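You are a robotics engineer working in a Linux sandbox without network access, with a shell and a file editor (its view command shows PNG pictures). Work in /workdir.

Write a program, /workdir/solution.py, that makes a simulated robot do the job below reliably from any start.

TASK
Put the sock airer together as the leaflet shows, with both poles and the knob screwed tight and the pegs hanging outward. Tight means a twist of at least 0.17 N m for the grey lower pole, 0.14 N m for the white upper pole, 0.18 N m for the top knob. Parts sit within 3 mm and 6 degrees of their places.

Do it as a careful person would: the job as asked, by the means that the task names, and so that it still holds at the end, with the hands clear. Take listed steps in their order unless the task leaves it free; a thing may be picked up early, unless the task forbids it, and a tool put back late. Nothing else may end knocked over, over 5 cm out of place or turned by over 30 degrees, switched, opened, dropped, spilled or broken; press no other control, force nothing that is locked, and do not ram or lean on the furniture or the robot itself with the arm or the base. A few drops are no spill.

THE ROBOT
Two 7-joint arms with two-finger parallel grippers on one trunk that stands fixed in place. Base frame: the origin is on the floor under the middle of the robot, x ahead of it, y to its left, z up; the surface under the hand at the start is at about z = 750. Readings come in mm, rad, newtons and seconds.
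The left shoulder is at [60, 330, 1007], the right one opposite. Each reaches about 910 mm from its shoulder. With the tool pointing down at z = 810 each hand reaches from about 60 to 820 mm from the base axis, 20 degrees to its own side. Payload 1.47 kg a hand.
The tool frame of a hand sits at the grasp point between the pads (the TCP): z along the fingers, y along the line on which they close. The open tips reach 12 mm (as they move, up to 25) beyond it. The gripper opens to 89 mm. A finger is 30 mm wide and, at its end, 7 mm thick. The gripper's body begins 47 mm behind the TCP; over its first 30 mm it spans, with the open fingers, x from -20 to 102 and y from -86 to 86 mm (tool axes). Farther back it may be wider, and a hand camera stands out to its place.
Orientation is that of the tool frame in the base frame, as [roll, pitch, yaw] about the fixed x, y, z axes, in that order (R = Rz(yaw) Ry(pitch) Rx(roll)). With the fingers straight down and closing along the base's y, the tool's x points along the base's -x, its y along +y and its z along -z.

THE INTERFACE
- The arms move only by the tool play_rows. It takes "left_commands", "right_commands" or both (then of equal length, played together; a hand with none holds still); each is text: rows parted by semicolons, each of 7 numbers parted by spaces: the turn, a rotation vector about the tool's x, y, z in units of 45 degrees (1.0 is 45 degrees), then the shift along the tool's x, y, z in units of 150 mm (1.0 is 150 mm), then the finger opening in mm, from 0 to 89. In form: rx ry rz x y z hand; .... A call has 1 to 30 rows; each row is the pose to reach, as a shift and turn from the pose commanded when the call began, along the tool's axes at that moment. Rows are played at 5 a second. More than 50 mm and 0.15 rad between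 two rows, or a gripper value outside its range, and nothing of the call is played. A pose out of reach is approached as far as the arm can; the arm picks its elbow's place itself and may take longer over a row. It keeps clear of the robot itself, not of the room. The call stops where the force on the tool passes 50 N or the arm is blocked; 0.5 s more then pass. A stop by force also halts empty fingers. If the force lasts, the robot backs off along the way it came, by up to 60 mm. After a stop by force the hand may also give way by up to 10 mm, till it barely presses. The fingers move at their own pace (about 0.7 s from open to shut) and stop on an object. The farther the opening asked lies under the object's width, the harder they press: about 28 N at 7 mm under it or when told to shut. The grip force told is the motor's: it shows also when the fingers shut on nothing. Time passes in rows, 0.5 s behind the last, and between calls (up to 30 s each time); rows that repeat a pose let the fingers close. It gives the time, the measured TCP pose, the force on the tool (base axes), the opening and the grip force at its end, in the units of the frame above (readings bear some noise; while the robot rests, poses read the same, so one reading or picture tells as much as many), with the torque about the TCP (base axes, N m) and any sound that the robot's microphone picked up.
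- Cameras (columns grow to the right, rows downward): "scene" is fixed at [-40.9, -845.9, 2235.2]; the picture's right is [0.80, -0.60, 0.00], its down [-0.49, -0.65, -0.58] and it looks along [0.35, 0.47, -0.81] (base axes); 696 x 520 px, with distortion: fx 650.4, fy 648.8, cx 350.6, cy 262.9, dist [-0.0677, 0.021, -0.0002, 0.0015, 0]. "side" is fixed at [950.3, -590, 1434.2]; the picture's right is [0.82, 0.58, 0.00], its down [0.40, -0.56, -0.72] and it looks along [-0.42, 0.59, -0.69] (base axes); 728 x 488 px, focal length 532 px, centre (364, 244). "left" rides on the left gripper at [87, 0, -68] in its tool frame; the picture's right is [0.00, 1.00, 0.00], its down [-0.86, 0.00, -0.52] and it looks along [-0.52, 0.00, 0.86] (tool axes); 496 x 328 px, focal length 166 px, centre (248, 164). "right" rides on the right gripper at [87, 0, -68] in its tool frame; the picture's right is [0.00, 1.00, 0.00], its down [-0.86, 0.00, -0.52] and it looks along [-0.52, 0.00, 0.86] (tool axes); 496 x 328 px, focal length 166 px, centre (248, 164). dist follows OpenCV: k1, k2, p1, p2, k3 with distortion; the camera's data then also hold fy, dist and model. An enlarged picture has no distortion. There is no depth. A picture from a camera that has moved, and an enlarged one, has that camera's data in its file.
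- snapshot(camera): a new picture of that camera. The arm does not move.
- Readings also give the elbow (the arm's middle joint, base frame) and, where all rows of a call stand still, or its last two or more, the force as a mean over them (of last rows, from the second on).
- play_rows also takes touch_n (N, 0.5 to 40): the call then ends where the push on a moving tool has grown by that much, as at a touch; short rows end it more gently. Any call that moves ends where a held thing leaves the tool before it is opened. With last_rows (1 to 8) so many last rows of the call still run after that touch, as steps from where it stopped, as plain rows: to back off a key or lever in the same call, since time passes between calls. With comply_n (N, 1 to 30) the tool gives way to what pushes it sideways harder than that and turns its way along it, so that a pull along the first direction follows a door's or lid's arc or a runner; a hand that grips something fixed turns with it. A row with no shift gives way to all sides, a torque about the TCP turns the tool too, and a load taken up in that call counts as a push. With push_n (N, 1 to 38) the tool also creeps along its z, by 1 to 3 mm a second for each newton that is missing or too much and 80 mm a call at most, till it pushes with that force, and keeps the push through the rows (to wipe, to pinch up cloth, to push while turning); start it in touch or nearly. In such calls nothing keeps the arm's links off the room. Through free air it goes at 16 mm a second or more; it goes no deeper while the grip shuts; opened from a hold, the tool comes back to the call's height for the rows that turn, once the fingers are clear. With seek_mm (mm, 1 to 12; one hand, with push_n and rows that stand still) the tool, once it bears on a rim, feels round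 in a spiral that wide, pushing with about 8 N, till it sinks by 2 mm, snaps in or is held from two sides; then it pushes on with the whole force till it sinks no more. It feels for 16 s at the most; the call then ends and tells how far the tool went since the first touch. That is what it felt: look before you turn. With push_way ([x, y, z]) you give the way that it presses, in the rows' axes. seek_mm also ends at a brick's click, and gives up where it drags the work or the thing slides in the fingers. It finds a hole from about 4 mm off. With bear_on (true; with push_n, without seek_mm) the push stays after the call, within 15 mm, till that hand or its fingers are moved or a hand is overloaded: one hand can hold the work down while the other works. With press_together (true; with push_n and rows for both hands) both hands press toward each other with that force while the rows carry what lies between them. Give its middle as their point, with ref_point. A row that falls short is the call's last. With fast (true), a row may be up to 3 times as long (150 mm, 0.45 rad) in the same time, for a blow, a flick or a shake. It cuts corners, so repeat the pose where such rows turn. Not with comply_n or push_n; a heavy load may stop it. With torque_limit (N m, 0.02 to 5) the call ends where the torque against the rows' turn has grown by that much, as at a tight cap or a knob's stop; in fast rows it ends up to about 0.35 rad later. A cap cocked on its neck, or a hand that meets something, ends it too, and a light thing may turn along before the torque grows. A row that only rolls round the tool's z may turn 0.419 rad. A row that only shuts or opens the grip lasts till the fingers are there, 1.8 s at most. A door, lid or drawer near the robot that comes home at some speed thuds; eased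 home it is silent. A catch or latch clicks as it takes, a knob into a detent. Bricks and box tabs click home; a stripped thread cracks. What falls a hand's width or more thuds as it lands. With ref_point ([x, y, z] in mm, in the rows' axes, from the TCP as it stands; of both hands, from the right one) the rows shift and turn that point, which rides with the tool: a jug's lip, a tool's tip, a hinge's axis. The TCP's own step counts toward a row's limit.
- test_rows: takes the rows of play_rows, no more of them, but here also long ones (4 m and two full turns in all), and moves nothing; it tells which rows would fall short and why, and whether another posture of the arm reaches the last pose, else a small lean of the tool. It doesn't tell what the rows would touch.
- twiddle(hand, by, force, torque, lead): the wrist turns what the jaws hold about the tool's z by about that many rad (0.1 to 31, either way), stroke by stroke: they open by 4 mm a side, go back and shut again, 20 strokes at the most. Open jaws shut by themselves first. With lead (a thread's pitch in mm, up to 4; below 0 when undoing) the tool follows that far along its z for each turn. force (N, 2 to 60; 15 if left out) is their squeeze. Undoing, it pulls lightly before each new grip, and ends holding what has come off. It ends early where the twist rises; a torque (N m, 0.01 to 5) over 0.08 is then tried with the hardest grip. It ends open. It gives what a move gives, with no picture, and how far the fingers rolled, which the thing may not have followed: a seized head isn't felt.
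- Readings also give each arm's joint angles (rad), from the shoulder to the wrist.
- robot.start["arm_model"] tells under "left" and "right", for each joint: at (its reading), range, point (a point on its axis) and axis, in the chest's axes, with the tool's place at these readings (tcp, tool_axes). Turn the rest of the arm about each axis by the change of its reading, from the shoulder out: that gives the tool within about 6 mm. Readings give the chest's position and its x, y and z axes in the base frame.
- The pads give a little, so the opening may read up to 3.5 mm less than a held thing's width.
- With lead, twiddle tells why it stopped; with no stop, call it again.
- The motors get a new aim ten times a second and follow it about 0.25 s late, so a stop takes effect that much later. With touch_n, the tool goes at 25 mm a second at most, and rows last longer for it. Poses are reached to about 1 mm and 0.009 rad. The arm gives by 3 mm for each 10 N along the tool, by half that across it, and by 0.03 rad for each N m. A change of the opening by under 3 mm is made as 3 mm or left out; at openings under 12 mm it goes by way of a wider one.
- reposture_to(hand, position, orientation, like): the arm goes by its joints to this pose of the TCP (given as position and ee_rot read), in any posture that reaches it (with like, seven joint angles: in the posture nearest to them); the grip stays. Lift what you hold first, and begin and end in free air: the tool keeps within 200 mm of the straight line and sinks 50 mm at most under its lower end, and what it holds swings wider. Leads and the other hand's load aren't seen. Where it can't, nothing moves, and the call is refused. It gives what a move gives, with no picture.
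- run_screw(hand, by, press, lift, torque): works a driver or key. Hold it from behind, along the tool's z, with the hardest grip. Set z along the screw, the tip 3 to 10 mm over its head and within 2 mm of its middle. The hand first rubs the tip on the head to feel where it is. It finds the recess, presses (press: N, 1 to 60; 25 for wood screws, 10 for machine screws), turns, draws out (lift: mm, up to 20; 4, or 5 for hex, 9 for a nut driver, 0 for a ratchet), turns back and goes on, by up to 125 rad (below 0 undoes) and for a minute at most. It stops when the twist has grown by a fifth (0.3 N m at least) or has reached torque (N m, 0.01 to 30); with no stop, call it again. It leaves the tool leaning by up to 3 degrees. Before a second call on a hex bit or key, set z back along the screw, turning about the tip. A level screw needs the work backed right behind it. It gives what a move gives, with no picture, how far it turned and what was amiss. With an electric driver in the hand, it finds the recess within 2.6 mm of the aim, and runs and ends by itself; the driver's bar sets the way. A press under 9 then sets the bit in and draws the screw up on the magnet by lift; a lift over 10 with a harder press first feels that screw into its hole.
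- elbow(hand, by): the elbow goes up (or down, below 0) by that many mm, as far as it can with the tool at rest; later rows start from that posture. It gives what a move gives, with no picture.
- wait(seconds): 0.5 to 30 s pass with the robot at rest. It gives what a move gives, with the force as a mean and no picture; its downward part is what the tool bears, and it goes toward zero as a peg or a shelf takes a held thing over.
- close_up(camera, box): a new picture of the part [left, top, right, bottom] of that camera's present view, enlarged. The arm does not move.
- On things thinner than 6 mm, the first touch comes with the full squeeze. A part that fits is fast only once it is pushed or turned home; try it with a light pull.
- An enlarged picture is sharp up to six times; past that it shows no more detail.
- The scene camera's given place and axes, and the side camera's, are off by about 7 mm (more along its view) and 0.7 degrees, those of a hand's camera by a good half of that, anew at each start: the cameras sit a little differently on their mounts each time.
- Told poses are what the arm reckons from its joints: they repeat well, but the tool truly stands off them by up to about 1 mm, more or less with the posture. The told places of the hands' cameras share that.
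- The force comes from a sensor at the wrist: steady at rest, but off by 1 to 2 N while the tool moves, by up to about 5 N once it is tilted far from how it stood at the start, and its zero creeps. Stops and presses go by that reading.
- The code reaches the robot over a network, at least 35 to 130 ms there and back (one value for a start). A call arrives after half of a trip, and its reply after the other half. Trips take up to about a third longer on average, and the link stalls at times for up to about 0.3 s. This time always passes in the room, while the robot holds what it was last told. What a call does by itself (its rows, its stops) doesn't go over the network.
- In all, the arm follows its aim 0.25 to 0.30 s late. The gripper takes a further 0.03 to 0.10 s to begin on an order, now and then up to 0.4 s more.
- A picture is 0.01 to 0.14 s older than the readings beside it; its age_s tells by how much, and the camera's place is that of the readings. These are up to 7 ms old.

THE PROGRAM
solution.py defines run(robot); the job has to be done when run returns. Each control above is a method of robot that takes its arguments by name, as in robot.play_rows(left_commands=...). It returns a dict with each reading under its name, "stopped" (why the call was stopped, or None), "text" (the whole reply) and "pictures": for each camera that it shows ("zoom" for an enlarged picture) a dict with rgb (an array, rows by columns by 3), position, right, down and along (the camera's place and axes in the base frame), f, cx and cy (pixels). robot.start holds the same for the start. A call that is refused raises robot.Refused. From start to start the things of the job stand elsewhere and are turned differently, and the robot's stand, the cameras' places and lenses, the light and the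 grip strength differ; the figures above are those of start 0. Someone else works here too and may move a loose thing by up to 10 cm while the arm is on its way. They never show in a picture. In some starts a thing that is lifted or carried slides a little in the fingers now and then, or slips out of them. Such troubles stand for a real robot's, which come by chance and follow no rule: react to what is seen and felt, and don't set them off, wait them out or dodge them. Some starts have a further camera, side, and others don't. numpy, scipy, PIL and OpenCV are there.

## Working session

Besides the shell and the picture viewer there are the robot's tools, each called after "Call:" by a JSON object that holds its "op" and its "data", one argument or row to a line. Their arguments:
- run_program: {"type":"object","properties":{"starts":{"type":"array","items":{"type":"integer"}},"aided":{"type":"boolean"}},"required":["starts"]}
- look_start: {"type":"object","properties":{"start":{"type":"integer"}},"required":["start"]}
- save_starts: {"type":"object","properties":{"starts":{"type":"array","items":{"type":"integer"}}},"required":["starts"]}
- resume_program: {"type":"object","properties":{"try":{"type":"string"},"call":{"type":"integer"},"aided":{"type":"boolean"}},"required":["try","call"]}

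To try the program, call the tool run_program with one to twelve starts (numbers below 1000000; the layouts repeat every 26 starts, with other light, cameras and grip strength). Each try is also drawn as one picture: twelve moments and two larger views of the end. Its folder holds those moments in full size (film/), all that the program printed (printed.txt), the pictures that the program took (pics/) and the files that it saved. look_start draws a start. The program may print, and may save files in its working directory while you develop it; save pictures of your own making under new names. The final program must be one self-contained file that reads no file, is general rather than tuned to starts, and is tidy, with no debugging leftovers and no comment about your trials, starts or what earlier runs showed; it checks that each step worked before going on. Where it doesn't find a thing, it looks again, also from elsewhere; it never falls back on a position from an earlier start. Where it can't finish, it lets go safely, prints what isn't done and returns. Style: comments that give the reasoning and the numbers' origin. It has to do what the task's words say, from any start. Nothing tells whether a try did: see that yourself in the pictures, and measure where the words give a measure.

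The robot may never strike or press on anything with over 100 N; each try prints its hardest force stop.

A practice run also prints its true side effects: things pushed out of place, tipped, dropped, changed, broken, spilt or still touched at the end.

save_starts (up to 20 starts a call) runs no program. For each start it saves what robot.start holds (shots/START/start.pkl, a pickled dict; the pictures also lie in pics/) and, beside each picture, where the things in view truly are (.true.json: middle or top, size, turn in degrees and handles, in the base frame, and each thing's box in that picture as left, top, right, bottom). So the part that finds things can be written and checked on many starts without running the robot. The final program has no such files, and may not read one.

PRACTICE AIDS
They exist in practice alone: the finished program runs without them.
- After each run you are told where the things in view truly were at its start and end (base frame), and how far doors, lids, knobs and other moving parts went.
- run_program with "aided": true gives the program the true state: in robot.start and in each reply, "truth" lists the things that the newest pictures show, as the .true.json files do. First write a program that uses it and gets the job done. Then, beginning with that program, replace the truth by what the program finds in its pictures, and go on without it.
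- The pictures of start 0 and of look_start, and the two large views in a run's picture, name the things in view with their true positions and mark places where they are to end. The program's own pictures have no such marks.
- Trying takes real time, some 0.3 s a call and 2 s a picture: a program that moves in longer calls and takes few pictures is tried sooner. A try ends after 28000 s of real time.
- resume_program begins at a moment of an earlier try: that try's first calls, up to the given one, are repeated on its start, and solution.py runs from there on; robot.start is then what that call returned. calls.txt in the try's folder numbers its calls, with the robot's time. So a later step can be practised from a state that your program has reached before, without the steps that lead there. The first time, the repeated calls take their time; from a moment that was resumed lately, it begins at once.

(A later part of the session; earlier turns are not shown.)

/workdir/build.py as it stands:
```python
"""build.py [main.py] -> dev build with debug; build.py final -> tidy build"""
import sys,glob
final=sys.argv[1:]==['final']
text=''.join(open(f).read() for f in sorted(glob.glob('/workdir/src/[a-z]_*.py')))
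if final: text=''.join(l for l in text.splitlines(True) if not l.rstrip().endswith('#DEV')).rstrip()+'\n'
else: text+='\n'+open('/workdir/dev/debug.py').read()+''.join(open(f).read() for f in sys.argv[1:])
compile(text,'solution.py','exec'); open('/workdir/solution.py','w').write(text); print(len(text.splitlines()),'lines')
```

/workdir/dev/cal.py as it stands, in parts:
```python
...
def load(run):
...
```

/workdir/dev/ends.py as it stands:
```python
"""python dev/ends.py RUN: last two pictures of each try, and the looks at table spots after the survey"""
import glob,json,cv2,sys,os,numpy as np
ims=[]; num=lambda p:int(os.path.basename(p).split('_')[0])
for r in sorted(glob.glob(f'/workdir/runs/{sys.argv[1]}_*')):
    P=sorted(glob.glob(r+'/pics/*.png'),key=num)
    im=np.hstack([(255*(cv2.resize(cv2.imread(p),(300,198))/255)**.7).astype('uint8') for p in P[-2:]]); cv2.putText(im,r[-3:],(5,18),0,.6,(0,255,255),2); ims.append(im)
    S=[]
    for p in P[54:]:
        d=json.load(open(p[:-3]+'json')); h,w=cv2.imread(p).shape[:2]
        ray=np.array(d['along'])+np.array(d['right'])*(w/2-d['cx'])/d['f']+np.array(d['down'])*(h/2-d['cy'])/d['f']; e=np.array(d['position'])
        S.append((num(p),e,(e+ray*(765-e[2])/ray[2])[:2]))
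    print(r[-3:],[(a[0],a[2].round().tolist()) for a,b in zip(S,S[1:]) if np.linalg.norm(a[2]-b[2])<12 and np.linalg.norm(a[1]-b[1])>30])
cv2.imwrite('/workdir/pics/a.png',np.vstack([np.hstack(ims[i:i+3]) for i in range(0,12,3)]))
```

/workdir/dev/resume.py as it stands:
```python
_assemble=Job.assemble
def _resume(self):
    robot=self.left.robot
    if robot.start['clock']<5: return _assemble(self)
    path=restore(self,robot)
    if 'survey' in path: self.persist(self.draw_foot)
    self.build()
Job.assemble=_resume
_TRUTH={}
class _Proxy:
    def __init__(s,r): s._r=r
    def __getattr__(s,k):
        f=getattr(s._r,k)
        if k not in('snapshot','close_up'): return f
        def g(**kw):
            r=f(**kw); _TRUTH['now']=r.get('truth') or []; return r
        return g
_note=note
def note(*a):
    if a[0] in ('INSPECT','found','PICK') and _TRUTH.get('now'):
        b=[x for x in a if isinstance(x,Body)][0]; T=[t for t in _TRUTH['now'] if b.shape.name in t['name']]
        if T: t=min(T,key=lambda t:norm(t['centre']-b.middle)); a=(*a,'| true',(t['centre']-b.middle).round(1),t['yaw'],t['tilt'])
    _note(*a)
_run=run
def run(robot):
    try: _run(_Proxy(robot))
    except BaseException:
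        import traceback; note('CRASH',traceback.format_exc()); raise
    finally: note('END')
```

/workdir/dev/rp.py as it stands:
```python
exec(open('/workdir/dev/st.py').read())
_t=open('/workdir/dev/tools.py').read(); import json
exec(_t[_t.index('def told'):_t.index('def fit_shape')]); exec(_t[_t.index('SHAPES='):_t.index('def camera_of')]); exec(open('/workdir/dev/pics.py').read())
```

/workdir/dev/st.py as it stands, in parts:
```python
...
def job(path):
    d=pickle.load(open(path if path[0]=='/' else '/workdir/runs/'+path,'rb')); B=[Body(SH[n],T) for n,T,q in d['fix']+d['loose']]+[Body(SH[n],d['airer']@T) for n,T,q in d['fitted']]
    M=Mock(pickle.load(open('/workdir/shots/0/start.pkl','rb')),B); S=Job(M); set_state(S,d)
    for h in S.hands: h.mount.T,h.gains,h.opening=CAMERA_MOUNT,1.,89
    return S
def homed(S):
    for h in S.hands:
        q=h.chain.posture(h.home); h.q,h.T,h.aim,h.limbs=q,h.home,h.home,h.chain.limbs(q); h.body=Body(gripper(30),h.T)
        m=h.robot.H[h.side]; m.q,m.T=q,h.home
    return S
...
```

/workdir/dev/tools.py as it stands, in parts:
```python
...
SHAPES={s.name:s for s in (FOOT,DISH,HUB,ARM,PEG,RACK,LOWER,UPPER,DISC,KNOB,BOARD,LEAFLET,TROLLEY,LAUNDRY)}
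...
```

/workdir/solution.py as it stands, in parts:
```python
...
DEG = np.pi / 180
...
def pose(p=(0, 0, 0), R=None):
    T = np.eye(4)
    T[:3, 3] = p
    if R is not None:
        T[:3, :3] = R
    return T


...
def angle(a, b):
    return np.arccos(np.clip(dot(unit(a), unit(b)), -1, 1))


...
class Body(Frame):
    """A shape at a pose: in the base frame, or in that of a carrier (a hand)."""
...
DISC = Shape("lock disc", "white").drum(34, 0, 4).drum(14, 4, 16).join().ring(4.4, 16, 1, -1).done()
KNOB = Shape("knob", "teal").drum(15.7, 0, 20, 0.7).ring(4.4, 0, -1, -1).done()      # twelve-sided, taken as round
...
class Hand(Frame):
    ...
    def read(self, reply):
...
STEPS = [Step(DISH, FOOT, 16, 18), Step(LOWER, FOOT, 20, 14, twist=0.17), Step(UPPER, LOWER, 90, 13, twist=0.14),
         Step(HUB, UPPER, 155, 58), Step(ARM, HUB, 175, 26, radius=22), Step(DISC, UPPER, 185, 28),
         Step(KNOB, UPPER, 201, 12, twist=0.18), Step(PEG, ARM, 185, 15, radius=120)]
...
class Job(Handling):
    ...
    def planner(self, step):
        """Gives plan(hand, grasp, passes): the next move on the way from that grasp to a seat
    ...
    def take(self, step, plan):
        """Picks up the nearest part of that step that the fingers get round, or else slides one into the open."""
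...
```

```bash
cd /workdir; python build.py dev/resume.py; cat > /tmp/t15.py <<'E'
exec(open('/workdir/dev/rp.py').read())
S=homed(job('017_start50/state_arm1.pkl')); L,F=pickle.load(open('/tmp/s206.pkl','rb'))
S.loose=[Body(SHAPES[n],T) for n,T in L if n=='peg' or T[0,3]>690]+[b for b in S.loose if b.shape in (DISC,KNOB)]; S.fixtures=[Body(SHAPES[n],T) for n,T in F]; S.rack=S.fixtures[2]; step=STEPS[4]
class Did(Exception): pass
def pick(body,hand,grasp,T,opening,q): raise Did('pick %s w%d c%.1f f%d tilt%d open%d'%(hand.side[0],grasp.width,grasp.cost,grasp.final,angle(T[:3,2],-Z)/DEG,opening),hand,grasp)
S.pick=pick
def note(*a):
    if a[0]=='DRAG': raise Did('drag',a[2],a[3],a[4][:3,3],a[5])
bp=S.best_pick
for k in range(3):
    S.best_pick=(lambda *a:None) if k==0 else bp
    t=time.time()
    try: S.take(step,S.planner(step))
    except Did as d:
        print(d.args[0],*([d.args[1].shape.name,d.args[1].middle,*d.args[2:]] if d.args[0]=='drag' else []),'%.0fs'%(time.time()-t))
        if d.args[0]!='drag': break
        d.args[1].T=pose(d.args[2])@d.args[1].T
    except Trouble as e: print('TROUBLE',e); break
E
python /tmp/t15.py; cp dev/v021/solution.py /tmp/keep_solution.py; cat dev/mock.py | head -40
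```

```text
2401 lines
drag peg [ 736.41 -162.12  763.  ] [ -0.03 -24.    -0.  ] [ 739.39 -134.96  792.09] True 1s
pick r w8 c0.0 f1 tilt11 open16 0s
"""Kinematic stand-in for the robot: python dev/mock.py LAYOUT ; runs /workdir/solution.py in /tmp/mock_N"""
exec(open('/workdir/dev/tools.py').read())
import runpy
SH={s.name:s for s in (FOOT,DISH,HUB,ARM,PEG,RACK,LOWER,UPPER,DISC,KNOB,BOARD,LEAFLET,TROLLEY,LAUNDRY)}
def _vis():
    V={}; cyl=lambda s,r,a,b,n=32:s.prism(circle(n)[:,:2]*r,a,b,edges=False)
    V['foot']=cyl(cyl(Shape(''),74.3,0,13.2,48),4.05,13,33.4,16)
    s=cyl(Shape(''),56.5,0,3.5)
    for k in range(36): s.prism([(54,0),(56.4,0),(60.9,18),(57.9,18)],-5.3,5.3,turn(Z*k*10*DEG)@ACROSS,edges=False)
    V['dish']=s; s=cyl(cyl(Shape(''),40,0,18),12.3,18,28)
    for T in SIXTHS:
        a=np.linspace(6.17,53.83,6)*DEG; s.prism([(7.45,4.3)]+list(zip(40*np.cos(a),40*np.sin(a))),18,28,T,edges=False)
    V['hub']=s
    for sh in (LOWER,UPPER,DISC,KNOB):
        s=Shape('')
        for c,_,_ in sh.blocks: cyl(s,norm(c[0,:2]),c[:,2].min(),c[:,2].max(),24)
        V[sh.name]=s
    return {k:v.done() for k,v in V.items()}
VIS=_vis(); COL=dict(dark=(45,45,48),blue=(40,70,130),teal=(25,100,95),white=(190,190,185),orange=(150,80,25),wood=(110,88,60))
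def render(C,f,c,bodies):
    g=np.stack(np.meshgrid(np.arange(496),np.arange(328)),-1); d=(np.dstack([(g-c+.5)/f,np.ones((328,496))])@C[:3,:3].T).astype('float32'); e=C[:3,3]
    depth=np.where(d[...,2]<0,(750-e[2])/np.minimum(d[...,2],-1e-6),1e9).astype('float32'); im=np.full((328,496,3),112,'float32'); L=unit([.3,.45,.85]); Ci=inv(C)
    for b in bodies:
        if not b.shape.tint: continue
        W=b.world
        for corners,N,o in VIS.get(b.shape.name,b.shape).blocks:
            p=apply(Ci@W,corners)
            if p[:,2].max()<5: continue
            if p[:,2].min()>2:
                u=c+f*p[:,:2]/p[:,2:]; a=np.maximum(0,u.min(0)-1).astype(int); z=np.minimum((496,328),u.max(0)+2).astype(int)
                if (z<=a).any(): continue
            else: a,z=(0,0),(496,328)
            sl=np.s_[a[1]:z[1],a[0]:z[0]]; Nw=(N@W[:3,:3].T).astype('float32'); gap=(o-N@apply(inv(W),e)).astype('float32'); rate=np.tensordot(Nw,d[sl],(1,2)); rate[rate==0]=1e-9; at=gap[:,None,None]/rate
            en=np.where(rate<0,at,0); t=en.max(0); hit=(t<np.where(rate>0,at,1e9).min(0))&(t<depth[sl])&(t>0)
            depth[sl][hit]=t[hit]; im[sl][hit]=(.7 if b.shape is HUB and corners[:,2].max()<19 else 1)*(.7+.35*(Nw@L))[en[:,hit].argmax(0)][:,None]*np.array(COL[b.shape.tint])*(.3 if b.shape.name=='hand' else 1)
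    return np.clip(cv2.GaussianBlur(im,(0,0),.7),0,255).astype('uint8')
_R=np.random.default_rng(int(os.environ.get('SEED',1))); _E={k:(_R.normal(0,.5,(3,7)),_R.uniform(0,6,3)) for k in('left','right')}
def err(h,q): A,p=_E[h.side]; return .6*np.sin(A@q+p)
CH=float(os.environ.get('CH',0))
class Refused(Exception): pass
```

```bash
cd /workdir; grep -n "def search" -A22 src/g_survey.py; grep -n "def gap" -A8 src/*.py | head -40; python build.py final; python -c "
import ast,sys; ast.parse(open('solution.py').read())"; python -m pyflakes solution.py 2>&1 | head; mkdir -p dev/v022; cp -r src solution.py dev/v022/
```

```text
264:    def search(self, shape):
265-        """Looks for a part all over the table, then again from elsewhere, and at last close up, patch by patch."""
266-        def found():
267-            self.look_closer()
268-            return any(body.shape is shape for body in self.loose)
269-
270-        order = -1 if shape in (ARM, PEG) else 1        # those come from the right
271-        for aside, hand in itertools.product((0, -90), self.hands[::order]):
272-            self.take_stock(hand, [shape], self.overviews(hand, aside))
273-            if found():
274-                return
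275-        patches = lattice(self.rack.T[:2, 3] - (90, 140), self.board.T[:2, 3] + (190, 90), 160).reshape(-1, 2)
276-        for patch in sorted(patches, key=lambda patch: -order * patch[1]):
277-            self.look_for(shape, patch, 95)
278-            if found():
279-                return
280-        raise Impasse(f"the {shape.name} is nowhere to be seen")
281-
282-    def lose(self, body):
283-        """Strikes a part from the scene, as it is not where it was thought to be."""
284-        note("LOST", body)  #DEV
285-        self.last_seen.append((body.shape, body.middle))
286-        self.loose, self.fitted = ([other for other in bodies if other is not body] for bodies in (self.loose, self.fitted))
src/a_geom.py:304:    def gap(self, other, far=40.0):
src/a_geom.py-305-        if norm(self.middle - other.middle) > self.shape.radius + other.shape.radius + far:
src/a_geom.py-306-            return far
src/a_geom.py-307-        return min(a.distance(apply(b.world, b.shape.wire), far).min() for a, b in ((self, other), (other, self)))
src/a_geom.py-308-
src/a_geom.py-309-    def entry(self, eye, points, grow=1.0):
src/a_geom.py-310-        sight, to_middle = points - eye, self.middle - eye
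src/a_geom.py-311-        nearest = sight * np.clip(sight @ to_middle / dot(sight, sight), 0, 1)[:, None]
src/a_geom.py-312-        near, shares = norm(nearest - to_middle) < self.shape.radius + grow, np.ones(len(points), np.float32)
--
src/e_scene.py:42:    def gap(movers, obstacles, far=30.0, enough=-1.0):
src/e_scene.py-43-        """The least distance of the movers from the table and the obstacles; the search ends under enough."""
src/e_scene.py-44-        gap = min(far, *(mover.lowest - TABLE_Z for mover in movers))
src/e_scene.py-45-        for mover, body in itertools.product(movers, obstacles):
src/e_scene.py-46-            if gap < enough:
src/e_scene.py-47-                break
src/e_scene.py-48-            gap = min(gap, mover.gap(body, max(gap, 1.0)))
src/e_scene.py-49-        return gap
src/e_scene.py-50-
2297 lines
python3.13: No module named pyflakes
```

Call:
{"op": "run_program", "data": {
  "starts": [231,232,213,214,215,216,217,218,219,220,221,222]
}}

```text
start 231: the program ran to its end; ended at 1915 s after 1164 calls; force stops 0; side effects: none; picture: runs/022_start231/film.png
truly, at the start (base frame, mm): airer foot middle [711.0, 105.0, 767.0], turned 69.0 degrees; drip dish middle [753.0, 400.0, 767.0], turned 115.0 degrees; slotted hub middle [606.0, 490.0, 771.0], turned -69.0 degrees; lock disc middle [477.0, 279.0, 766.0], turned -158.0 degrees; airer arm middle [500.0, -121.0, 781.0], turned -90.0 degrees; hanging peg middle [438.0, -248.0, 756.0], turned 8.0 degrees; airer arm middle [550.0, -121.0, 781.0], turned -90.0 degrees; hanging peg middle [531.0, -325.0, 756.0], turned -84.0 degrees; airer arm middle [600.0, -121.0, 781.0], turned -90.0 degrees; hanging peg middle [732.0, -332.0, 758.0], turned -8.0 degrees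; airer arm middle [650.0, -121.0, 781.0], turned -90.0 degrees; hanging peg middle [591.0, -291.0, 764.0], turned -32.0 degrees; airer arm middle [700.0, -121.0, 781.0], turned -90.0 degrees; hanging peg middle [737.0, -272.0, 764.0], turned 99.0 degrees; airer arm middle [750.0, -121.0, 781.0], turned -90.0 degrees; hanging peg middle [763.0, -196.0, 764.0], turned -91.0 degrees
truly, at the end (base frame, mm): airer foot middle [518.0, 41.0, 767.0], turned 64.0 degrees; drip dish middle [518.0, 41.0, 775.0], turned 34.0 degrees; slotted hub middle [517.0, 41.0, 919.0], turned -119.0 degrees; lock disc middle [518.0, 41.0, 943.0], turned 161.0 degrees; airer arm middle [590.0, 43.0, 928.0], turned 1.0 degrees; hanging peg middle [456.0, -69.0, 923.0], turned -119.0 degrees; airer arm middle [480.0, 104.0, 929.0], turned 121.0 degrees; hanging peg middle [644.0, 44.0, 923.0], turned 1.0 degrees; airer arm middle [555.0, -21.0, 928.0], turned -59.0 degrees; hanging peg middle [578.0, 152.0, 923.0], turned 61.0 degrees; airer arm middle [482.0, -22.0, 929.0], turned -119.0 degrees; hanging peg middle [582.0, -67.0, 923.0], turned -59.0 degrees; airer arm middle [552.0, 105.0, 928.0], turned 61.0 degrees; hanging peg middle [452.0, 150.0, 923.0], turned 121.0 degrees; airer arm middle [444.0, 40.0, 929.0], turned -179.0 degrees; hanging peg middle [391.0, 39.0, 923.0], turned -179.0 degrees
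The airer is put together.

start 232: the program ran to its end; ended at 2033 s after 1244 calls; force stops 0; side effects: none; picture: runs/022_start232/film.png
truly, at the start (base frame, mm): airer foot middle [587.0, 39.0, 767.0], turned -91.0 degrees; drip dish middle [743.0, 370.0, 767.0], turned 90.0 degrees; slotted hub middle [545.0, 352.0, 772.0], turned 92.0 degrees; lock disc middle [437.0, 324.0, 766.0], turned 167.0 degrees; airer arm middle [450.0, -171.0, 781.0], turned -90.0 degrees; hanging peg middle [579.0, -388.0, 758.0], turned 97.0 degrees; airer arm middle [500.0, -171.0, 781.0], turned -90.0 degrees; hanging peg middle [624.0, -241.0, 766.0], turned -94.0 degrees; airer arm middle [550.0, -171.0, 781.0], turned -90.0 degrees; hanging peg middle [448.0, -315.0, 764.0], turned -93.0 degrees; airer arm middle [600.0, -171.0, 781.0], turned -90.0 degrees; hanging peg middle [668.0, -376.0, 760.0], turned 19.0 degrees; airer arm middle [650.0, -171.0, 781.0], turned -89.0 degrees; hanging peg middle [737.0, -162.0, 763.0], turned 2.0 degrees; airer arm middle [699.0, -171.0, 781.0], turned -90.0 degrees; hanging peg middle [741.0, -270.0, 763.0], turned 118.0 degrees
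truly, at the end (base frame, mm): airer foot middle [476.0, -3.0, 767.0], turned -96.0 degrees; drip dish middle [476.0, -3.0, 775.0], turned 30.0 degrees; slotted hub middle [476.0, -3.0, 919.0], turned 36.0 degrees; lock disc middle [476.0, -3.0, 943.0], turned 118.0 degrees; airer arm middle [470.0, 69.0, 928.0], turned 96.0 degrees; hanging peg middle [579.0, 71.0, 923.0], turned 36.0 degrees; airer arm middle [543.0, -33.0, 928.0], turned -24.0 degrees; hanging peg middle [489.0, -129.0, 923.0], turned -84.0 degrees; airer arm middle [417.0, -45.0, 929.0], turned -144.0 degrees; hanging peg middle [374.0, -77.0, 923.0], turned -144.0 degrees; airer arm middle [536.0, 39.0, 928.0], turned 36.0 degrees; hanging peg middle [464.0, 123.0, 923.0], turned 96.0 degrees; airer arm middle [484.0, -75.0, 929.0], turned -84.0 degrees; hanging peg middle [361.0, 49.0, 923.0], turned 156.0 degrees; airer arm middle [410.0, 27.0, 929.0], turned 156.0 degrees; hanging peg middle [592.0, -55.0, 923.0], turned -24.0 degrees
Trying again: there is no getting at the arm.
The airer is put together.

start 213: the program ran to its end; ended at 2136 s after 1380 calls; force stops 0; side effects: none; picture: runs/022_start213/film.png
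truly, at the start (base frame, mm): airer foot middle [655.0, -63.0, 767.0], turned 163.0 degrees; drip dish middle [748.0, 272.0, 766.0], turned -107.0 degrees; slotted hub middle [460.0, 285.0, 772.0], turned -28.0 degrees; lock disc middle [433.0, 103.0, 766.0], turned -144.0 degrees; airer arm middle [444.0, -257.0, 781.0], turned -87.0 degrees; hanging peg middle [559.0, -434.0, 764.0], turned -158.0 degrees; airer arm middle [494.0, -255.0, 781.0], turned -87.0 degrees; hanging peg middle [410.0, -367.0, 762.0], turned 176.0 degrees; airer arm middle [544.0, -253.0, 781.0], turned -87.0 degrees; hanging peg middle [550.0, -334.0, 764.0], turned -50.0 degrees; airer arm middle [594.0, -250.0, 781.0], turned -87.0 degrees; hanging peg middle [603.0, -403.0, 764.0], turned -112.0 degrees; airer arm middle [644.0, -248.0, 781.0], turned -87.0 degrees; hanging peg middle [790.0, -308.0, 758.0], turned -151.0 degrees; airer arm middle [694.0, -245.0, 781.0], turned -87.0 degrees; hanging peg middle [722.0, -335.0, 764.0], turned -125.0 degrees
truly, at the end (base frame, mm): airer foot middle [460.0, -102.0, 767.0], turned 152.0 degrees; drip dish middle [459.0, -103.0, 775.0], turned -170.0 degrees; slotted hub middle [460.0, -102.0, 919.0], turned -62.0 degrees; lock disc middle [459.0, -102.0, 943.0], turned -150.0 degrees; airer arm middle [499.0, -41.0, 928.0], turned 58.0 degrees; hanging peg middle [528.0, 5.0, 923.0], turned 58.0 degrees; airer arm middle [494.0, -167.0, 928.0], turned -63.0 degrees; hanging peg middle [334.0, -96.0, 923.0], turned 178.0 degrees; airer arm middle [421.0, -163.0, 928.0], turned -123.0 degrees; hanging peg middle [392.0, -208.0, 923.0], turned -123.0 degrees; airer arm middle [427.0, -37.0, 928.0], turned 117.0 degrees; hanging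 peg middle [402.0, 10.0, 923.0], turned 117.0 degrees; airer arm middle [533.0, -105.0, 928.0], turned -3.0 degrees; hanging peg middle [587.0, -108.0, 923.0], turned -3.0 degrees; airer arm middle [388.0, -99.0, 928.0], turned 178.0 degrees; hanging peg middle [518.0, -215.0, 923.0], turned -63.0 degrees
Trying again: the right hand was stopped on its way: stopped (right hand): the held thing left the tool; the commanded pose is now the measured one.
The arm has slipped out of the fingers.
Trying again: lifting the peg was stopped: stopped in row 4 (right hand): the held thing left the tool; the commanded pose is now the measured one.
The peg has slipped out of the fingers.
Trying again: the fingers shut to 0.0 mm at the peg.
The airer is put together.

start 214: the program ran to its end; ended at 2572 s after 1644 calls; force stops 0; side effects: none; picture: runs/022_start214/film.png
truly, at the start (base frame, mm): airer foot middle [709.0, -50.0, 767.0], turned 13.0 degrees; drip dish middle [713.0, 255.0, 767.0], turned 90.0 degrees; slotted hub middle [538.0, 264.0, 772.0], turned 82.0 degrees; lock disc middle [515.0, 160.0, 766.0], turned 90.0 degrees; airer arm middle [498.0, -264.0, 781.0], turned -95.0 degrees; hanging peg middle [434.0, -379.0, 758.0], turned 45.0 degrees; airer arm middle [550.0, -271.0, 781.0], turned -90.0 degrees; hanging peg middle [497.0, -354.0, 764.0], turned 18.0 degrees; airer arm middle [600.0, -271.0, 781.0], turned -90.0 degrees; hanging peg middle [593.0, -449.0, 763.0], turned -57.0 degrees; airer arm middle [650.0, -271.0, 781.0], turned -90.0 degrees; hanging peg middle [674.0, -471.0, 758.0], turned -10.0 degrees; airer arm middle [700.0, -267.0, 781.0], turned -90.0 degrees; hanging peg middle [801.0, -364.0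, 760.0], turned -11.0 degrees; airer arm middle [750.0, -271.0, 781.0], turned -90.0 degrees; hanging peg middle [723.0, -357.0, 764.0], turned 162.0 degrees
truly, at the end (base frame, mm): airer foot middle [515.0, -50.0, 767.0], turned 22.0 degrees; drip dish middle [514.0, -50.0, 775.0], turned -11.0 degrees; slotted hub middle [515.0, -50.0, 919.0], turned 44.0 degrees; lock disc middle [515.0, -50.0, 943.0], turned 73.0 degrees; airer arm middle [585.0, -70.0, 929.0], turned -16.0 degrees; hanging peg middle [545.0, -173.0, 923.0], turned -76.0 degrees; airer arm middle [498.0, 21.0, 929.0], turned 104.0 degrees; hanging peg middle [394.0, -14.0, 923.0], turned 164.0 degrees; airer arm middle [462.0, -100.0, 928.0], turned -136.0 degrees; hanging peg middle [471.0, 438.0, 756.0], turned 103.0 degrees; airer arm middle [568.0, 0.0, 929.0], turned 43.0 degrees; hanging peg middle [674.0, -471.0, 758.0], turned -10.0 degrees; airer arm middle [445.0, -29.0, 928.0], turned 164.0 degrees; hanging peg middle [801.0, -364.0, 760.0], turned -11.0 degrees; airer arm middle [532.0, -121.0, 928.0], turned -76.0 degrees; hanging peg middle [423.0, -137.0, 923.0], turned -136.0 degrees
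Trying again: the fingers met something at the peg.
Trying again: the peg does not go down.
Trying again: the peg does not go down.
Trying again: the peg does not go down.
Trying again: the peg does not go down.
Trying again: the peg does not go down.
Trying again: the peg does not go down.
Trying again: the peg does not go down.
Trying again: the peg does not go down.
Trying again: the peg does not go down.
Trying again: the peg does not go down.
Trying again: the peg does not go down.
Trying again: the peg does not go down.
Trying again: the peg does not go down.
Trying again: the peg does not go down.
Trying again: the peg does not go down.
Not done: the peg does not go down. Still to fit: 3 x peg. The threads have not had their last check.

start 215: the program ran to its end; ended at 1927 s after 1226 calls; force stops 0; side effects: none; picture: runs/022_start215/film.png
truly, at the start (base frame, mm): airer foot middle [724.0, 111.0, 767.0], turned 106.0 degrees; drip dish middle [758.0, 411.0, 767.0], turned -130.0 degrees; slotted hub middle [577.0, 484.0, 772.0], turned 95.0 degrees; lock disc middle [527.0, 250.0, 766.0], turned 67.0 degrees; airer arm middle [500.0, -121.0, 781.0], turned -90.0 degrees; hanging peg middle [482.0, -203.0, 764.0], turned -174.0 degrees; airer arm middle [550.0, -121.0, 781.0], turned -90.0 degrees; hanging peg middle [471.0, -330.0, 758.0], turned -8.0 degrees; airer arm middle [600.0, -121.0, 781.0], turned -90.0 degrees; hanging peg middle [537.0, -337.0, 758.0], turned 106.0 degrees; airer arm middle [650.0, -121.0, 781.0], turned -90.0 degrees; hanging peg middle [746.0, -296.0, 765.0], turned 157.0 degrees; airer arm middle [700.0, -121.0, 781.0], turned -90.0 degrees; hanging peg middle [789.0, -251.0, 764.0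], turned -57.0 degrees; airer arm middle [750.0, -121.0, 781.0], turned -90.0 degrees; hanging peg middle [847.0, -243.0, 758.0], turned 150.0 degrees
truly, at the end (base frame, mm): airer foot middle [518.0, 50.0, 767.0], turned 107.0 degrees; drip dish middle [518.0, 50.0, 775.0], turned 170.0 degrees; slotted hub middle [519.0, 50.0, 919.0], turned 39.0 degrees; lock disc middle [518.0, 50.0, 943.0], turned 44.0 degrees; airer arm middle [507.0, 122.0, 928.0], turned 99.0 degrees; hanging peg middle [538.0, -75.0, 923.0], turned -81.0 degrees; airer arm middle [586.0, 24.0, 928.0], turned -21.0 degrees; hanging peg middle [420.0, -30.0, 923.0], turned -141.0 degrees; airer arm middle [462.0, 4.0, 928.0], turned -141.0 degrees; hanging peg middle [401.0, 96.0, 923.0], turned 159.0 degrees; airer arm middle [530.0, -22.0, 928.0], turned -81.0 degrees; hanging peg middle [617.0, 130.0, 923.0], turned 39.0 degrees; airer arm middle [451.0, 76.0, 928.0], turned 159.0 degrees; hanging peg middle [636.0, 5.0, 923.0], turned -21.0 degrees; airer arm middle [575.0, 96.0, 929.0], turned 39.0 degrees; hanging peg middle [498.0, 175.0, 923.0], turned 99.0 degrees
The airer is put together.

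start 216: the program ran to its end; ended at 1914 s after 1188 calls; force stops 0; side effects: none; picture: runs/022_start216/film.png
truly, at the start (base frame, mm): airer foot middle [652.0, 82.0, 767.0], turned -57.0 degrees; drip dish middle [646.0, 393.0, 767.0], turned 90.0 degrees; slotted hub middle [446.0, 461.0, 772.0], turned 110.0 degrees; lock disc middle [419.0, 263.0, 766.0], turned 65.0 degrees; airer arm middle [453.0, -127.0, 781.0], turned -92.0 degrees; hanging peg middle [438.0, -343.0, 758.0], turned 101.0 degrees; airer arm middle [503.0, -128.0, 781.0], turned -92.0 degrees; hanging peg middle [564.0, -238.0, 791.0], turned 31.0 degrees; airer arm middle [553.0, -130.0, 781.0], turned -92.0 degrees; hanging peg middle [408.0, -252.0, 763.0], turned -95.0 degrees; airer arm middle [603.0, -131.0, 781.0], turned -92.0 degrees; hanging peg middle [660.0, -343.0, 758.0], turned 135.0 degrees; airer arm middle [653.0, -132.0, 781.0], turned -92.0 degrees; hanging peg middle [754.0, -152.0, 762.0], turned -35.0 degrees; airer arm middle [703.0, -134.0, 781.0], turned -92.0 degrees; hanging peg middle [784.0, -232.0, 758.0], turned -5.0 degrees
truly, at the end (base frame, mm): airer foot middle [471.0, 30.0, 767.0], turned -51.0 degrees; drip dish middle [471.0, 30.0, 775.0], turned -12.0 degrees; slotted hub middle [471.0, 30.0, 919.0], turned 65.0 degrees; lock disc middle [471.0, 30.0, 943.0], turned 46.0 degrees; airer arm middle [502.0, 96.0, 929.0], turned 65.0 degrees; hanging peg middle [597.0, 40.0, 923.0], turned 5.0 degrees; airer arm middle [512.0, -30.0, 928.0], turned -56.0 degrees; hanging peg middle [416.0, -84.0, 923.0], turned -115.0 degrees; airer arm middle [439.0, -36.0, 928.0], turned -115.0 degrees; hanging peg middle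 [542.0, -75.0, 923.0], turned -56.0 degrees; airer arm middle [430.0, 90.0, 929.0], turned 125.0 degrees; hanging peg middle [525.0, 144.0, 923.0], turned 65.0 degrees; airer arm middle [543.0, 36.0, 929.0], turned 5.0 degrees; hanging peg middle [345.0, 21.0, 923.0], turned -176.0 degrees; airer arm middle [398.0, 24.0, 928.0], turned -176.0 degrees; hanging peg middle [399.0, 134.0, 923.0], turned 125.0 degrees
The airer is put together.

start 217: the program ran to its end; ended at 1872 s after 1147 calls; force stops 0; side effects: none; picture: runs/022_start217/film.png
truly, at the start (base frame, mm): airer foot middle [652.0, -147.0, 767.0], turned -95.0 degrees; drip dish middle [654.0, 180.0, 767.0], turned 87.0 degrees; slotted hub middle [425.0, 215.0, 772.0], turned -26.0 degrees; lock disc middle [408.0, 45.0, 766.0], turned 0.0 degrees; airer arm middle [450.0, -321.0, 781.0], turned -90.0 degrees; hanging peg middle [695.0, -490.0, 764.0], turned -90.0 degrees; airer arm middle [500.0, -321.0, 781.0], turned -90.0 degrees; hanging peg middle [607.0, -486.0, 764.0], turned 180.0 degrees; airer arm middle [550.0, -321.0, 781.0], turned -90.0 degrees; hanging peg middle [453.0, -495.0, 764.0], turned 73.0 degrees; airer arm middle [600.0, -321.0, 781.0], turned -90.0 degrees; hanging peg middle [644.0, -502.0, 764.0], turned -157.0 degrees; airer arm middle [650.0, -321.0, 781.0], turned -90.0 degrees; hanging peg middle [750.0, -376.0, 760.0], turned -13.0 degrees; airer arm middle [700.0, -321.0, 781.0], turned -90.0 degrees; hanging peg middle [772.0, -409.0, 756.0], turned -37.0 degrees
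truly, at the end (base frame, mm): airer foot middle [466.0, -160.0, 767.0], turned -102.0 degrees; drip dish middle [467.0, -160.0, 775.0], turned 44.0 degrees; slotted hub middle [467.0, -160.0, 919.0], turned -45.0 degrees; lock disc middle [466.0, -160.0, 943.0], turned -12.0 degrees; airer arm middle [486.0, -90.0, 928.0], turned 75.0 degrees; hanging peg middle [556.0, -250.0, 923.0], turned -45.0 degrees; airer arm middle [518.0, -212.0, 928.0], turned -45.0 degrees; hanging peg middle [345.0, -193.0, 923.0], turned -165.0 degrees; airer arm middle [415.0, -109.0, 928.0], turned 135.0 degrees; hanging peg middle [433.0, -282.0, 923.0], turned -105.0 degrees; airer arm middle [396.0, -179.0, 928.0], turned -165.0 degrees; hanging peg middle [378.0, -71.0, 923.0], turned 135.0 degrees; airer arm middle [448.0, -231.0, 928.0], turned -105.0 degrees; hanging peg middle [500.0, -38.0, 923.0], turned 75.0 degrees; airer arm middle [537.0, -142.0, 929.0], turned 15.0 degrees; hanging peg middle [589.0, -129.0, 923.0], turned 15.0 degrees
The airer is put together.

start 218: the program ran to its end; ended at 1895 s after 1232 calls; force stops 0; side effects: none; picture: runs/022_start218/film.png
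truly, at the start (base frame, mm): airer foot middle [556.0, 1.0, 767.0], turned 98.0 degrees; drip dish middle [593.0, 320.0, 767.0], turned 92.0 degrees; slotted hub middle [470.0, 321.0, 772.0], turned 92.0 degrees; lock disc middle [385.0, 150.0, 766.0], turned 165.0 degrees; airer arm middle [402.0, -228.0, 781.0], turned -90.0 degrees; hanging peg middle [604.0, -406.0, 763.0], turned -63.0 degrees; airer arm middle [452.0, -228.0, 781.0], turned -90.0 degrees; hanging peg middle [417.0, -407.0, 762.0], turned 18.0 degrees; airer arm middle [502.0, -228.0, 781.0], turned -90.0 degrees; hanging peg middle [508.0, -395.0, 764.0], turned 74.0 degrees; airer arm middle [552.0, -228.0, 781.0], turned -90.0 degrees; hanging peg middle [408.0, -319.0, 764.0], turned 136.0 degrees; airer arm middle [602.0, -228.0, 781.0], turned -90.0 degrees; hanging peg middle [705.0, -303.0, 762.0], turned -36.0 degrees; airer arm middle [652.0, -228.0, 781.0], turned -90.0 degrees; hanging peg middle [753.0, -302.0, 758.0], turned 129.0 degrees
truly, at the end (base frame, mm): airer foot middle [418.0, -59.0, 767.0], turned 94.0 degrees; drip dish middle [418.0, -59.0, 775.0], turned -30.0 degrees; slotted hub middle [419.0, -59.0, 919.0], turned 60.0 degrees; lock disc middle [418.0, -59.0, 943.0], turned 142.0 degrees; airer arm middle [492.0, -59.0, 928.0], turned 0.0 degrees; hanging peg middle [545.0, -58.0, 923.0], turned 0.0 degrees; airer arm middle [382.0, 4.0, 929.0], turned 121.0 degrees; hanging peg middle [483.0, -168.0, 923.0], turned -60.0 degrees; airer arm middle [455.0, -122.0, 929.0], turned -60.0 degrees; hanging peg middle [354.0, 50.0, 923.0], turned 121.0 degrees; airer arm middle [383.0, -122.0, 929.0], turned -120.0 degrees; hanging peg middle [356.0, -169.0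, 923.0], turned -120.0 degrees; airer arm middle [455.0, 4.0, 929.0], turned 61.0 degrees; hanging peg middle [292.0, -60.0, 923.0], turned -180.0 degrees; airer arm middle [346.0, -59.0, 929.0], turned -180.0 degrees; hanging peg middle [481.0, 51.0, 923.0], turned 61.0 degrees
The airer is put together.

start 219: the program ran to its end; ended at 2032 s after 1294 calls; force stops 0; side effects: none; picture: runs/022_start219/film.png
truly, at the start (base frame, mm): airer foot middle [638.0, -13.0, 767.0], turned -40.0 degrees; drip dish middle [700.0, 343.0, 767.0], turned -177.0 degrees; slotted hub middle [439.0, 257.0, 772.0], turned 5.0 degrees; lock disc middle [470.0, 149.0, 766.0], turned -170.0 degrees; airer arm middle [450.0, -221.0, 781.0], turned -90.0 degrees; hanging peg middle [432.0, -413.0, 763.0], turned -126.0 degrees; airer arm middle [500.0, -221.0, 781.0], turned -90.0 degrees; hanging peg middle [549.0, -434.0, 758.0], turned 126.0 degrees; airer arm middle [550.0, -221.0, 781.0], turned -90.0 degrees; hanging peg middle [429.0, -364.0, 764.0], turned -79.0 degrees; airer arm middle [600.0, -221.0, 781.0], turned -90.0 degrees; hanging peg middle [581.0, -377.0, 764.0], turned 50.0 degrees; airer arm middle [650.0, -221.0, 781.0], turned -90.0 degrees; hanging peg middle [750.0, -315.0, 758.0], turned -155.0 degrees; airer arm middle [700.0, -221.0, 781.0], turned -90.0 degrees; hanging peg middle [778.0, -276.0, 758.0], turned -54.0 degrees
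truly, at the end (base frame, mm): airer foot middle [466.0, -61.0, 767.0], turned -32.0 degrees; drip dish middle [466.0, -61.0, 775.0], turned 102.0 degrees; slotted hub middle [466.0, -61.0, 919.0], turned -22.0 degrees; lock disc middle [465.0, -61.0, 943.0], turned 159.0 degrees; airer arm middle [533.0, -88.0, 928.0], turned -22.0 degrees; hanging peg middle [348.0, -14.0, 923.0], turned 158.0 degrees; airer arm middle [455.0, 11.0, 928.0], turned 98.0 degrees; hanging peg middle [448.0, 64.0, 923.0], turned 98.0 degrees; airer arm middle [409.0, -107.0, 928.0], turned -141.0 degrees; hanging peg middle [484.0, -186.0, 923.0], turned -82.0 degrees; airer arm middle [523.0, -16.0, 928.0], turned 38.0 degrees; hanging peg middle [367.0, -140.0, 923.0], turned -141.0 degrees; airer arm middle [476.0, -133.0, 928.0], turned -82.0 degrees; hanging peg middle [583.0, -109.0, 923.0], turned -22.0 degrees; airer arm middle [398.0, -34.0, 929.0], turned 158.0 degrees; hanging peg middle [566.0, 16.0, 923.0], turned 38.0 degrees
Trying again: the fingers shut to 0.0 mm at the knob.
Trying again: there is no getting at the peg.
The airer is put together.

start 220: the program ran to its end; ended at 1885 s after 1197 calls; force stops 0; side effects: none; picture: runs/022_start220/film.png
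truly, at the start (base frame, mm): airer foot middle [550.0, -74.0, 767.0], turned 26.0 degrees; drip dish middle [674.0, 291.0, 767.0], turned 84.0 degrees; slotted hub middle [490.0, 260.0, 772.0], turned 90.0 degrees; lock disc middle [353.0, 158.0, 764.0], turned 73.0 degrees; airer arm middle [400.0, -271.0, 781.0], turned -90.0 degrees; hanging peg middle [379.0, -403.0, 764.0], turned -112.0 degrees; airer arm middle [450.0, -271.0, 781.0], turned -90.0 degrees; hanging peg middle [638.0, -516.0, 756.0], turned 170.0 degrees; airer arm middle [500.0, -271.0, 781.0], turned -90.0 degrees; hanging peg middle [391.0, -497.0, 756.0], turned -140.0 degrees; airer arm middle [550.0, -271.0, 781.0], turned -90.0 degrees; hanging peg middle [558.0, -460.0, 763.0], turned -90.0 degrees; airer arm middle [600.0, -271.0, 781.0], turned -90.0 degrees; hanging peg middle [624.0, -434.0, 764.0], turned 149.0 degrees; airer arm middle [650.0, -271.0, 781.0], turned -90.0 degrees; hanging peg middle [723.0, -401.0, 758.0], turned -158.0 degrees
truly, at the end (base frame, mm): airer foot middle [446.0, -34.0, 767.0], turned 24.0 degrees; drip dish middle [446.0, -34.0, 775.0], turned 4.0 degrees; slotted hub middle [446.0, -34.0, 919.0], turned 61.0 degrees; lock disc middle [446.0, -34.0, 943.0], turned 71.0 degrees; airer arm middle [408.0, 28.0, 929.0], turned 121.0 degrees; hanging peg middle [385.0, -144.0, 923.0], turned -119.0 degrees; airer arm middle [518.0, -32.0, 929.0], turned 2.0 degrees; hanging peg middle [507.0, 77.0, 923.0], turned 61.0 degrees; airer arm middle [484.0, -96.0, 929.0], turned -58.0 degrees; hanging peg middle [380.0, 74.0, 923.0], turned 121.0 degrees; airer arm middle [411.0, -97.0, 928.0], turned -119.0 degrees; hanging peg middle [511.0,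 -142.0, 923.0], turned -58.0 degrees; airer arm middle [480.0, 31.0, 929.0], turned 61.0 degrees; hanging peg middle [572.0, -31.0, 923.0], turned 2.0 degrees; airer arm middle [373.0, -35.0, 928.0], turned -179.0 degrees; hanging peg middle [319.0, -37.0, 923.0], turned -179.0 degrees
The airer is put together.

start 221: the program ran to its end; ended at 2044 s after 1215 calls; force stops 0; side effects: none; picture: runs/022_start221/film.png
truly, at the start (base frame, mm): airer foot middle [676.0, -19.0, 767.0], turned -107.0 degrees; drip dish middle [704.0, 336.0, 767.0], turned 1.0 degrees; slotted hub middle [559.0, 357.0, 772.0], turned 145.0 degrees; lock disc middle [460.0, 242.0, 766.0], turned -12.0 degrees; airer arm middle [500.0, -221.0, 781.0], turned -90.0 degrees; hanging peg middle [565.0, -314.0, 764.0], turned -97.0 degrees; airer arm middle [550.0, -221.0, 781.0], turned -90.0 degrees; hanging peg middle [556.0, -423.0, 758.0], turned -172.0 degrees; airer arm middle [600.0, -221.0, 781.0], turned -90.0 degrees; hanging peg middle [440.0, -336.0, 764.0], turned 0.0 degrees; airer arm middle [650.0, -221.0, 781.0], turned -90.0 degrees; hanging peg middle [645.0, -444.0, 758.0], turned 126.0 degrees; airer arm middle [700.0, -221.0, 781.0], turned -90.0 degrees; hanging peg middle [826.0, -338.0, 758.0], turned -176.0 degrees; airer arm middle [750.0, -221.0, 781.0], turned -90.0 degrees; hanging peg middle [838.0, -283.0, 758.0], turned 93.0 degrees
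truly, at the end (base frame, mm): airer foot middle [516.0, 15.0, 767.0], turned -115.0 degrees; drip dish middle [516.0, 14.0, 775.0], turned -80.0 degrees; slotted hub middle [517.0, 15.0, 919.0], turned 99.0 degrees; lock disc middle [516.0, 15.0, 943.0], turned -35.0 degrees; airer arm middle [585.0, -11.0, 929.0], turned -21.0 degrees; hanging peg middle [419.0, -65.0, 923.0], turned -140.0 degrees; airer arm middle [504.0, 86.0, 928.0], turned 100.0 degrees; hanging peg middle [398.0, 59.0, 923.0], turned 160.0 degrees; airer arm middle [460.0, -32.0, 928.0], turned -140.0 degrees; hanging peg middle [495.0, 139.0, 923.0], turned 100.0 degrees; airer arm middle [573.0, 61.0, 928.0], turned 40.0 degrees; hanging peg middle [614.0, 95.0, 923.0], turned 40.0 degrees; airer arm middle [528.0, -57.0, 928.0], turned -80.0 degrees; hanging peg middle [635.0, -30.0, 923.0], turned -21.0 degrees; airer arm middle [448.0, 40.0, 928.0], turned 160.0 degrees; hanging peg middle [537.0, -110.0, 923.0], turned -80.0 degrees
Trying again: the peg is not where it was.
The airer is put together.

start 222: the program ran to its end; ended at 1923 s after 1208 calls; force stops 0; side effects: none; picture: runs/022_start222/film.png
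truly, at the start (base frame, mm): airer foot middle [655.0, -42.0, 767.0], turned -53.0 degrees; drip dish middle [758.0, 287.0, 765.0], turned 46.0 degrees; slotted hub middle [442.0, 283.0, 772.0], turned -46.0 degrees; lock disc middle [465.0, 160.0, 766.0], turned 90.0 degrees; airer arm middle [450.0, -271.0, 781.0], turned -90.0 degrees; hanging peg middle [451.0, -443.0, 764.0], turned 74.0 degrees; airer arm middle [500.0, -271.0, 781.0], turned -90.0 degrees; hanging peg middle [389.0, -195.0, 756.0], turned -27.0 degrees; airer arm middle [550.0, -271.0, 781.0], turned -90.0 degrees; hanging peg middle [647.0, -440.0, 764.0], turned -15.0 degrees; airer arm middle [600.0, -271.0, 781.0], turned -90.0 degrees; hanging peg middle [409.0, -269.0, 762.0], turned 153.0 degrees; airer arm middle [650.0, -271.0, 781.0], turned -90.0 degrees; hanging peg middle [773.0, -294.0, 758.0], turned -158.0 degrees; airer arm middle [700.0, -271.0, 781.0], turned -90.0 degrees; hanging peg middle [773.0, -394.0, 758.0], turned -117.0 degrees
truly, at the end (base frame, mm): airer foot middle [525.0, -76.0, 767.0], turned -46.0 degrees; drip dish middle [526.0, -76.0, 775.0], turned -15.0 degrees; slotted hub middle [525.0, -76.0, 919.0], turned -82.0 degrees; lock disc middle [525.0, -76.0, 943.0], turned 66.0 degrees; airer arm middle [467.0, -120.0, 928.0], turned -142.0 degrees; hanging peg middle [625.0, 2.0, 923.0], turned 37.0 degrees; airer arm middle [592.0, -103.0, 928.0], turned -22.0 degrees; hanging peg middle [424.0, -152.0, 923.0], turned -142.0 degrees; airer arm middle [515.0, -3.0, 929.0], turned 97.0 degrees; hanging peg middle [509.0, 50.0, 923.0], turned 97.0 degrees; airer arm middle [583.0, -31.0, 928.0], turned 37.0 degrees; hanging peg middle [408.0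, -27.0, 923.0], turned 157.0 degrees; airer arm middle [535.0, -148.0, 928.0], turned -82.0 degrees; hanging peg middle [541.0, -201.0, 923.0], turned -82.0 degrees; airer arm middle [458.0, -48.0, 928.0], turned 157.0 degrees; hanging peg middle [642.0, -124.0, 923.0], turned -22.0 degrees
The airer is put together.
```

```bash
cd /workdir; python dev/ends.py 022; cat dev/pics.py; ls runs/022_start214/pics | wc -l; ls runs/022_start214/pics | grep png | tail -75 | tr '\n' ' '
```

```text
213 [(187, [457.0, -101.0]), (190, [460.0, -103.0]), (663, [633.0, -212.0]), (667, [632.0, -211.0]), (674, [643.0, -247.0]), (678, [643.0, -246.0]), (931, [550.0, -335.0]), (934, [550.0, -336.0]), (1028, [409.0, -367.0]), (1032, [413.0, -369.0])]
214 [(183, [801.0, -362.0]), (189, [802.0, -363.0]), (194, [727.0, -356.0]), (198, [723.0, -357.0]), (208, [672.0, -472.0]), (227, [517.0, -60.0]), (231, [524.0, -55.0]), (1077, [726.0, -344.0]), (1080, [723.0, -352.0]), (1084, [723.0, -353.0])]
215 [(173, [790.0, -254.0]), (179, [790.0, -254.0]), (183, [742.0, -290.0]), (187, [743.0, -295.0]), (193, [580.0, 485.0]), (198, [580.0, 485.0]), (216, [515.0, 53.0]), (219, [521.0, 51.0])]
216 [(188, [472.0, 27.0]), (191, [479.0, 35.0])]
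217 [(195, [464.0, -155.0]), (198, [470.0, -162.0])]
218 [(213, [605.0, -407.0]), (224, [605.0, -407.0]), (232, [407.0, -314.0]), (235, [406.0, -315.0]), (255, [419.0, -67.0])]
219 [(195, [580.0, -379.0]), (206, [580.0, -380.0]), (226, [464.0, -63.0]), (230, [460.0, -67.0]), (824, [578.0, 151.0]), (827, [578.0, 149.0]), (1249, [757.0, -312.0]), (1253, [755.0, -318.0])]
220 [(179, [730.0, 219.0]), (190, [353.0, 163.0]), (193, [349.0, 161.0]), (211, [441.0, -42.0]), (215, [450.0, -40.0])]
221 [(211, [523.0, 12.0]), (215, [525.0, 22.0]), (1205, [640.0, -445.0]), (1209, [639.0, -445.0])]
222 [(175, [788.0, 154.0]), (186, [655.0, -44.0]), (192, [654.0, -43.0]), (209, [522.0, -79.0]), (266, [531.0, -71.0])]
231 [(185, [513.0, 49.0]), (188, [516.0, 50.0])]
232 [(176, [779.0, 251.0]), (180, [779.0, 257.0]), (183, [785.0, 261.0]), (199, [482.0, 1.0]), (202, [483.0, 10.0]), (729, [739.0, -158.0]), (732, [738.0, -169.0]), (737, [703.0, -179.0]), (741, [702.0, -177.0])]
"""exec after tools: views from the pics of a run of the final build"""
num=lambda p:int(os.path.basename(p).split('_')[0])
def pics(run): return sorted(glob.glob(f'/workdir/runs/{run}/pics/*.png'),key=num)
def pic(p):
    d=json.load(open(p[:-3]+'json')); d['rgb']=cv2.imread(p)[...,::-1].copy(); return d
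def sheet(P,cols=4,w=496):
    ims=[]
    for p in P:
        im=(255*(cv2.resize(cv2.imread(p),(w,w*328//496))/255)**.8).astype('uint8'); cv2.putText(im,p.split('/')[3][-3:]+':'+str(num(p)),(5,18),0,.6,(0,255,255),2); ims.append(im)
    ims+=[0*ims[0]]*(-len(ims)%cols); cv2.imwrite('/workdir/pics/a.png',np.vstack([np.hstack(ims[i:i+cols]) for i in range(0,len(ims),cols)]))
def showing(run,point,least=1.0):
    out=[]
    for p in pics(run):
        d=json.load(open(p[:-3]+'json'))
        if num(p)==0: continue
        c=apply(inv(told(d)),np.array(point,float)); px=np.array([d['cx'],d['cy']])+d['f']*c[:2]/c[2]
        if c[2]>0 and 20<px[0]<476 and 20<px[1]<308 and d['f']/c[2]>least: out.append(p)
    return out
def replay(run):
    """a Survey calibrated from the pics; gives S and view(p, hand, w)"""
    S=homed(job('019_start156/state_survey.pkl')); S.loose=[]; P=[p for p in pics(run) if num(p)]; st={}
    def view(p,h,w=89):
        d=pic(p); s=st.setdefault(tuple(np.round(d['position'],0)),Frame(told(d)@inv(CAMERA_MOUNT)))
        return View(d,s,h.mount,h.gains,[Body(gripper(w,False),np.eye(4),s)])
    L,R=S.hands; L.gains,R.gains=white_balance(pic(P[0])['rgb']),white_balance(pic(P[2])['rgb'])
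    first=[view(P[1],L),view(P[3],R)]
    S.airer.T=pose(np.mean([find_flat(FOOT,[v],(400,-300),(850,300),step=5).T[:3,3] for v in first],0)); foot=Body(FOOT,np.eye(4),S.airer); S.fitted=[foot]; S.seats={foot:np.eye(4)}
    vs=[view(p,L) for p in P[4:14]]+[view(p,R) for p in P[18:28]]
    free={h.mount:(.005,2.5) for h in S.hands}|{S.airer:(1e-4,1e-4,1e-4,10,10,.3)}|{v.station:STATION_SLACK for v in vs}
    fit([foot],vs,free,(10,8,6,4,3,2,1.5,1,1,.7)); note(foot,L.gains,R.gains)
    S.over={L:[view(p,L) for p in P[32:41]],R:[view(p,R) for p in P[41:50]]}
    S.fixtures=S.find_fixtures(first+S.over[L]+S.over[R]); N={num(p):p for p in P}
    return S,lambda n,h=R,w=89:view(N[n],h,w)
626
547_zoom.png 554_zoom.png 561_zoom.png 562_zoom.png 566_zoom.png 577_zoom.png 578_zoom.png 583_zoom.png 584_zoom.png 590_zoom.png 598_zoom.png 603_zoom.png 610_zoom.png 621_zoom.png 635_zoom.png 636_zoom.png 641_zoom.png 642_zoom.png 648_zoom.png 655_zoom.png 664_zoom.png 669_zoom.png 676_zoom.png 683_zoom.png 684_zoom.png 689_zoom.png 690_zoom.png 697_zoom.png 704_zoom.png 717_zoom.png 721_zoom.png 726_zoom.png 739_zoom.png 740_zoom.png 745_zoom.png 746_zoom.png 752_zoom.png 759_zoom.png 767_zoom.png 768_zoom.png 777_zoom.png 790_zoom.png 791_zoom.png 796_zoom.png 797_zoom.png 806_zoom.png 814_zoom.png 822_zoom.png 826_zoom.png 832_zoom.png 848_zoom.png 849_zoom.png 855_zoom.png 863_zoom.png 869_zoom.png 870_zoom.png 875_zoom.png 878_zoom.png 886_zoom.png 901_zoom.png 903_zoom.png 920_zoom.png 925_zoom.png 932_zoom.png 943_zoom.png 944_zoom.png 952_zoom.png 961_zoom.png 965_zoom.png 968_zoom.png 982_zoom.png 983_zoom.png 988_zoom.png 989_zoom.png 994_zoom.png 
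```

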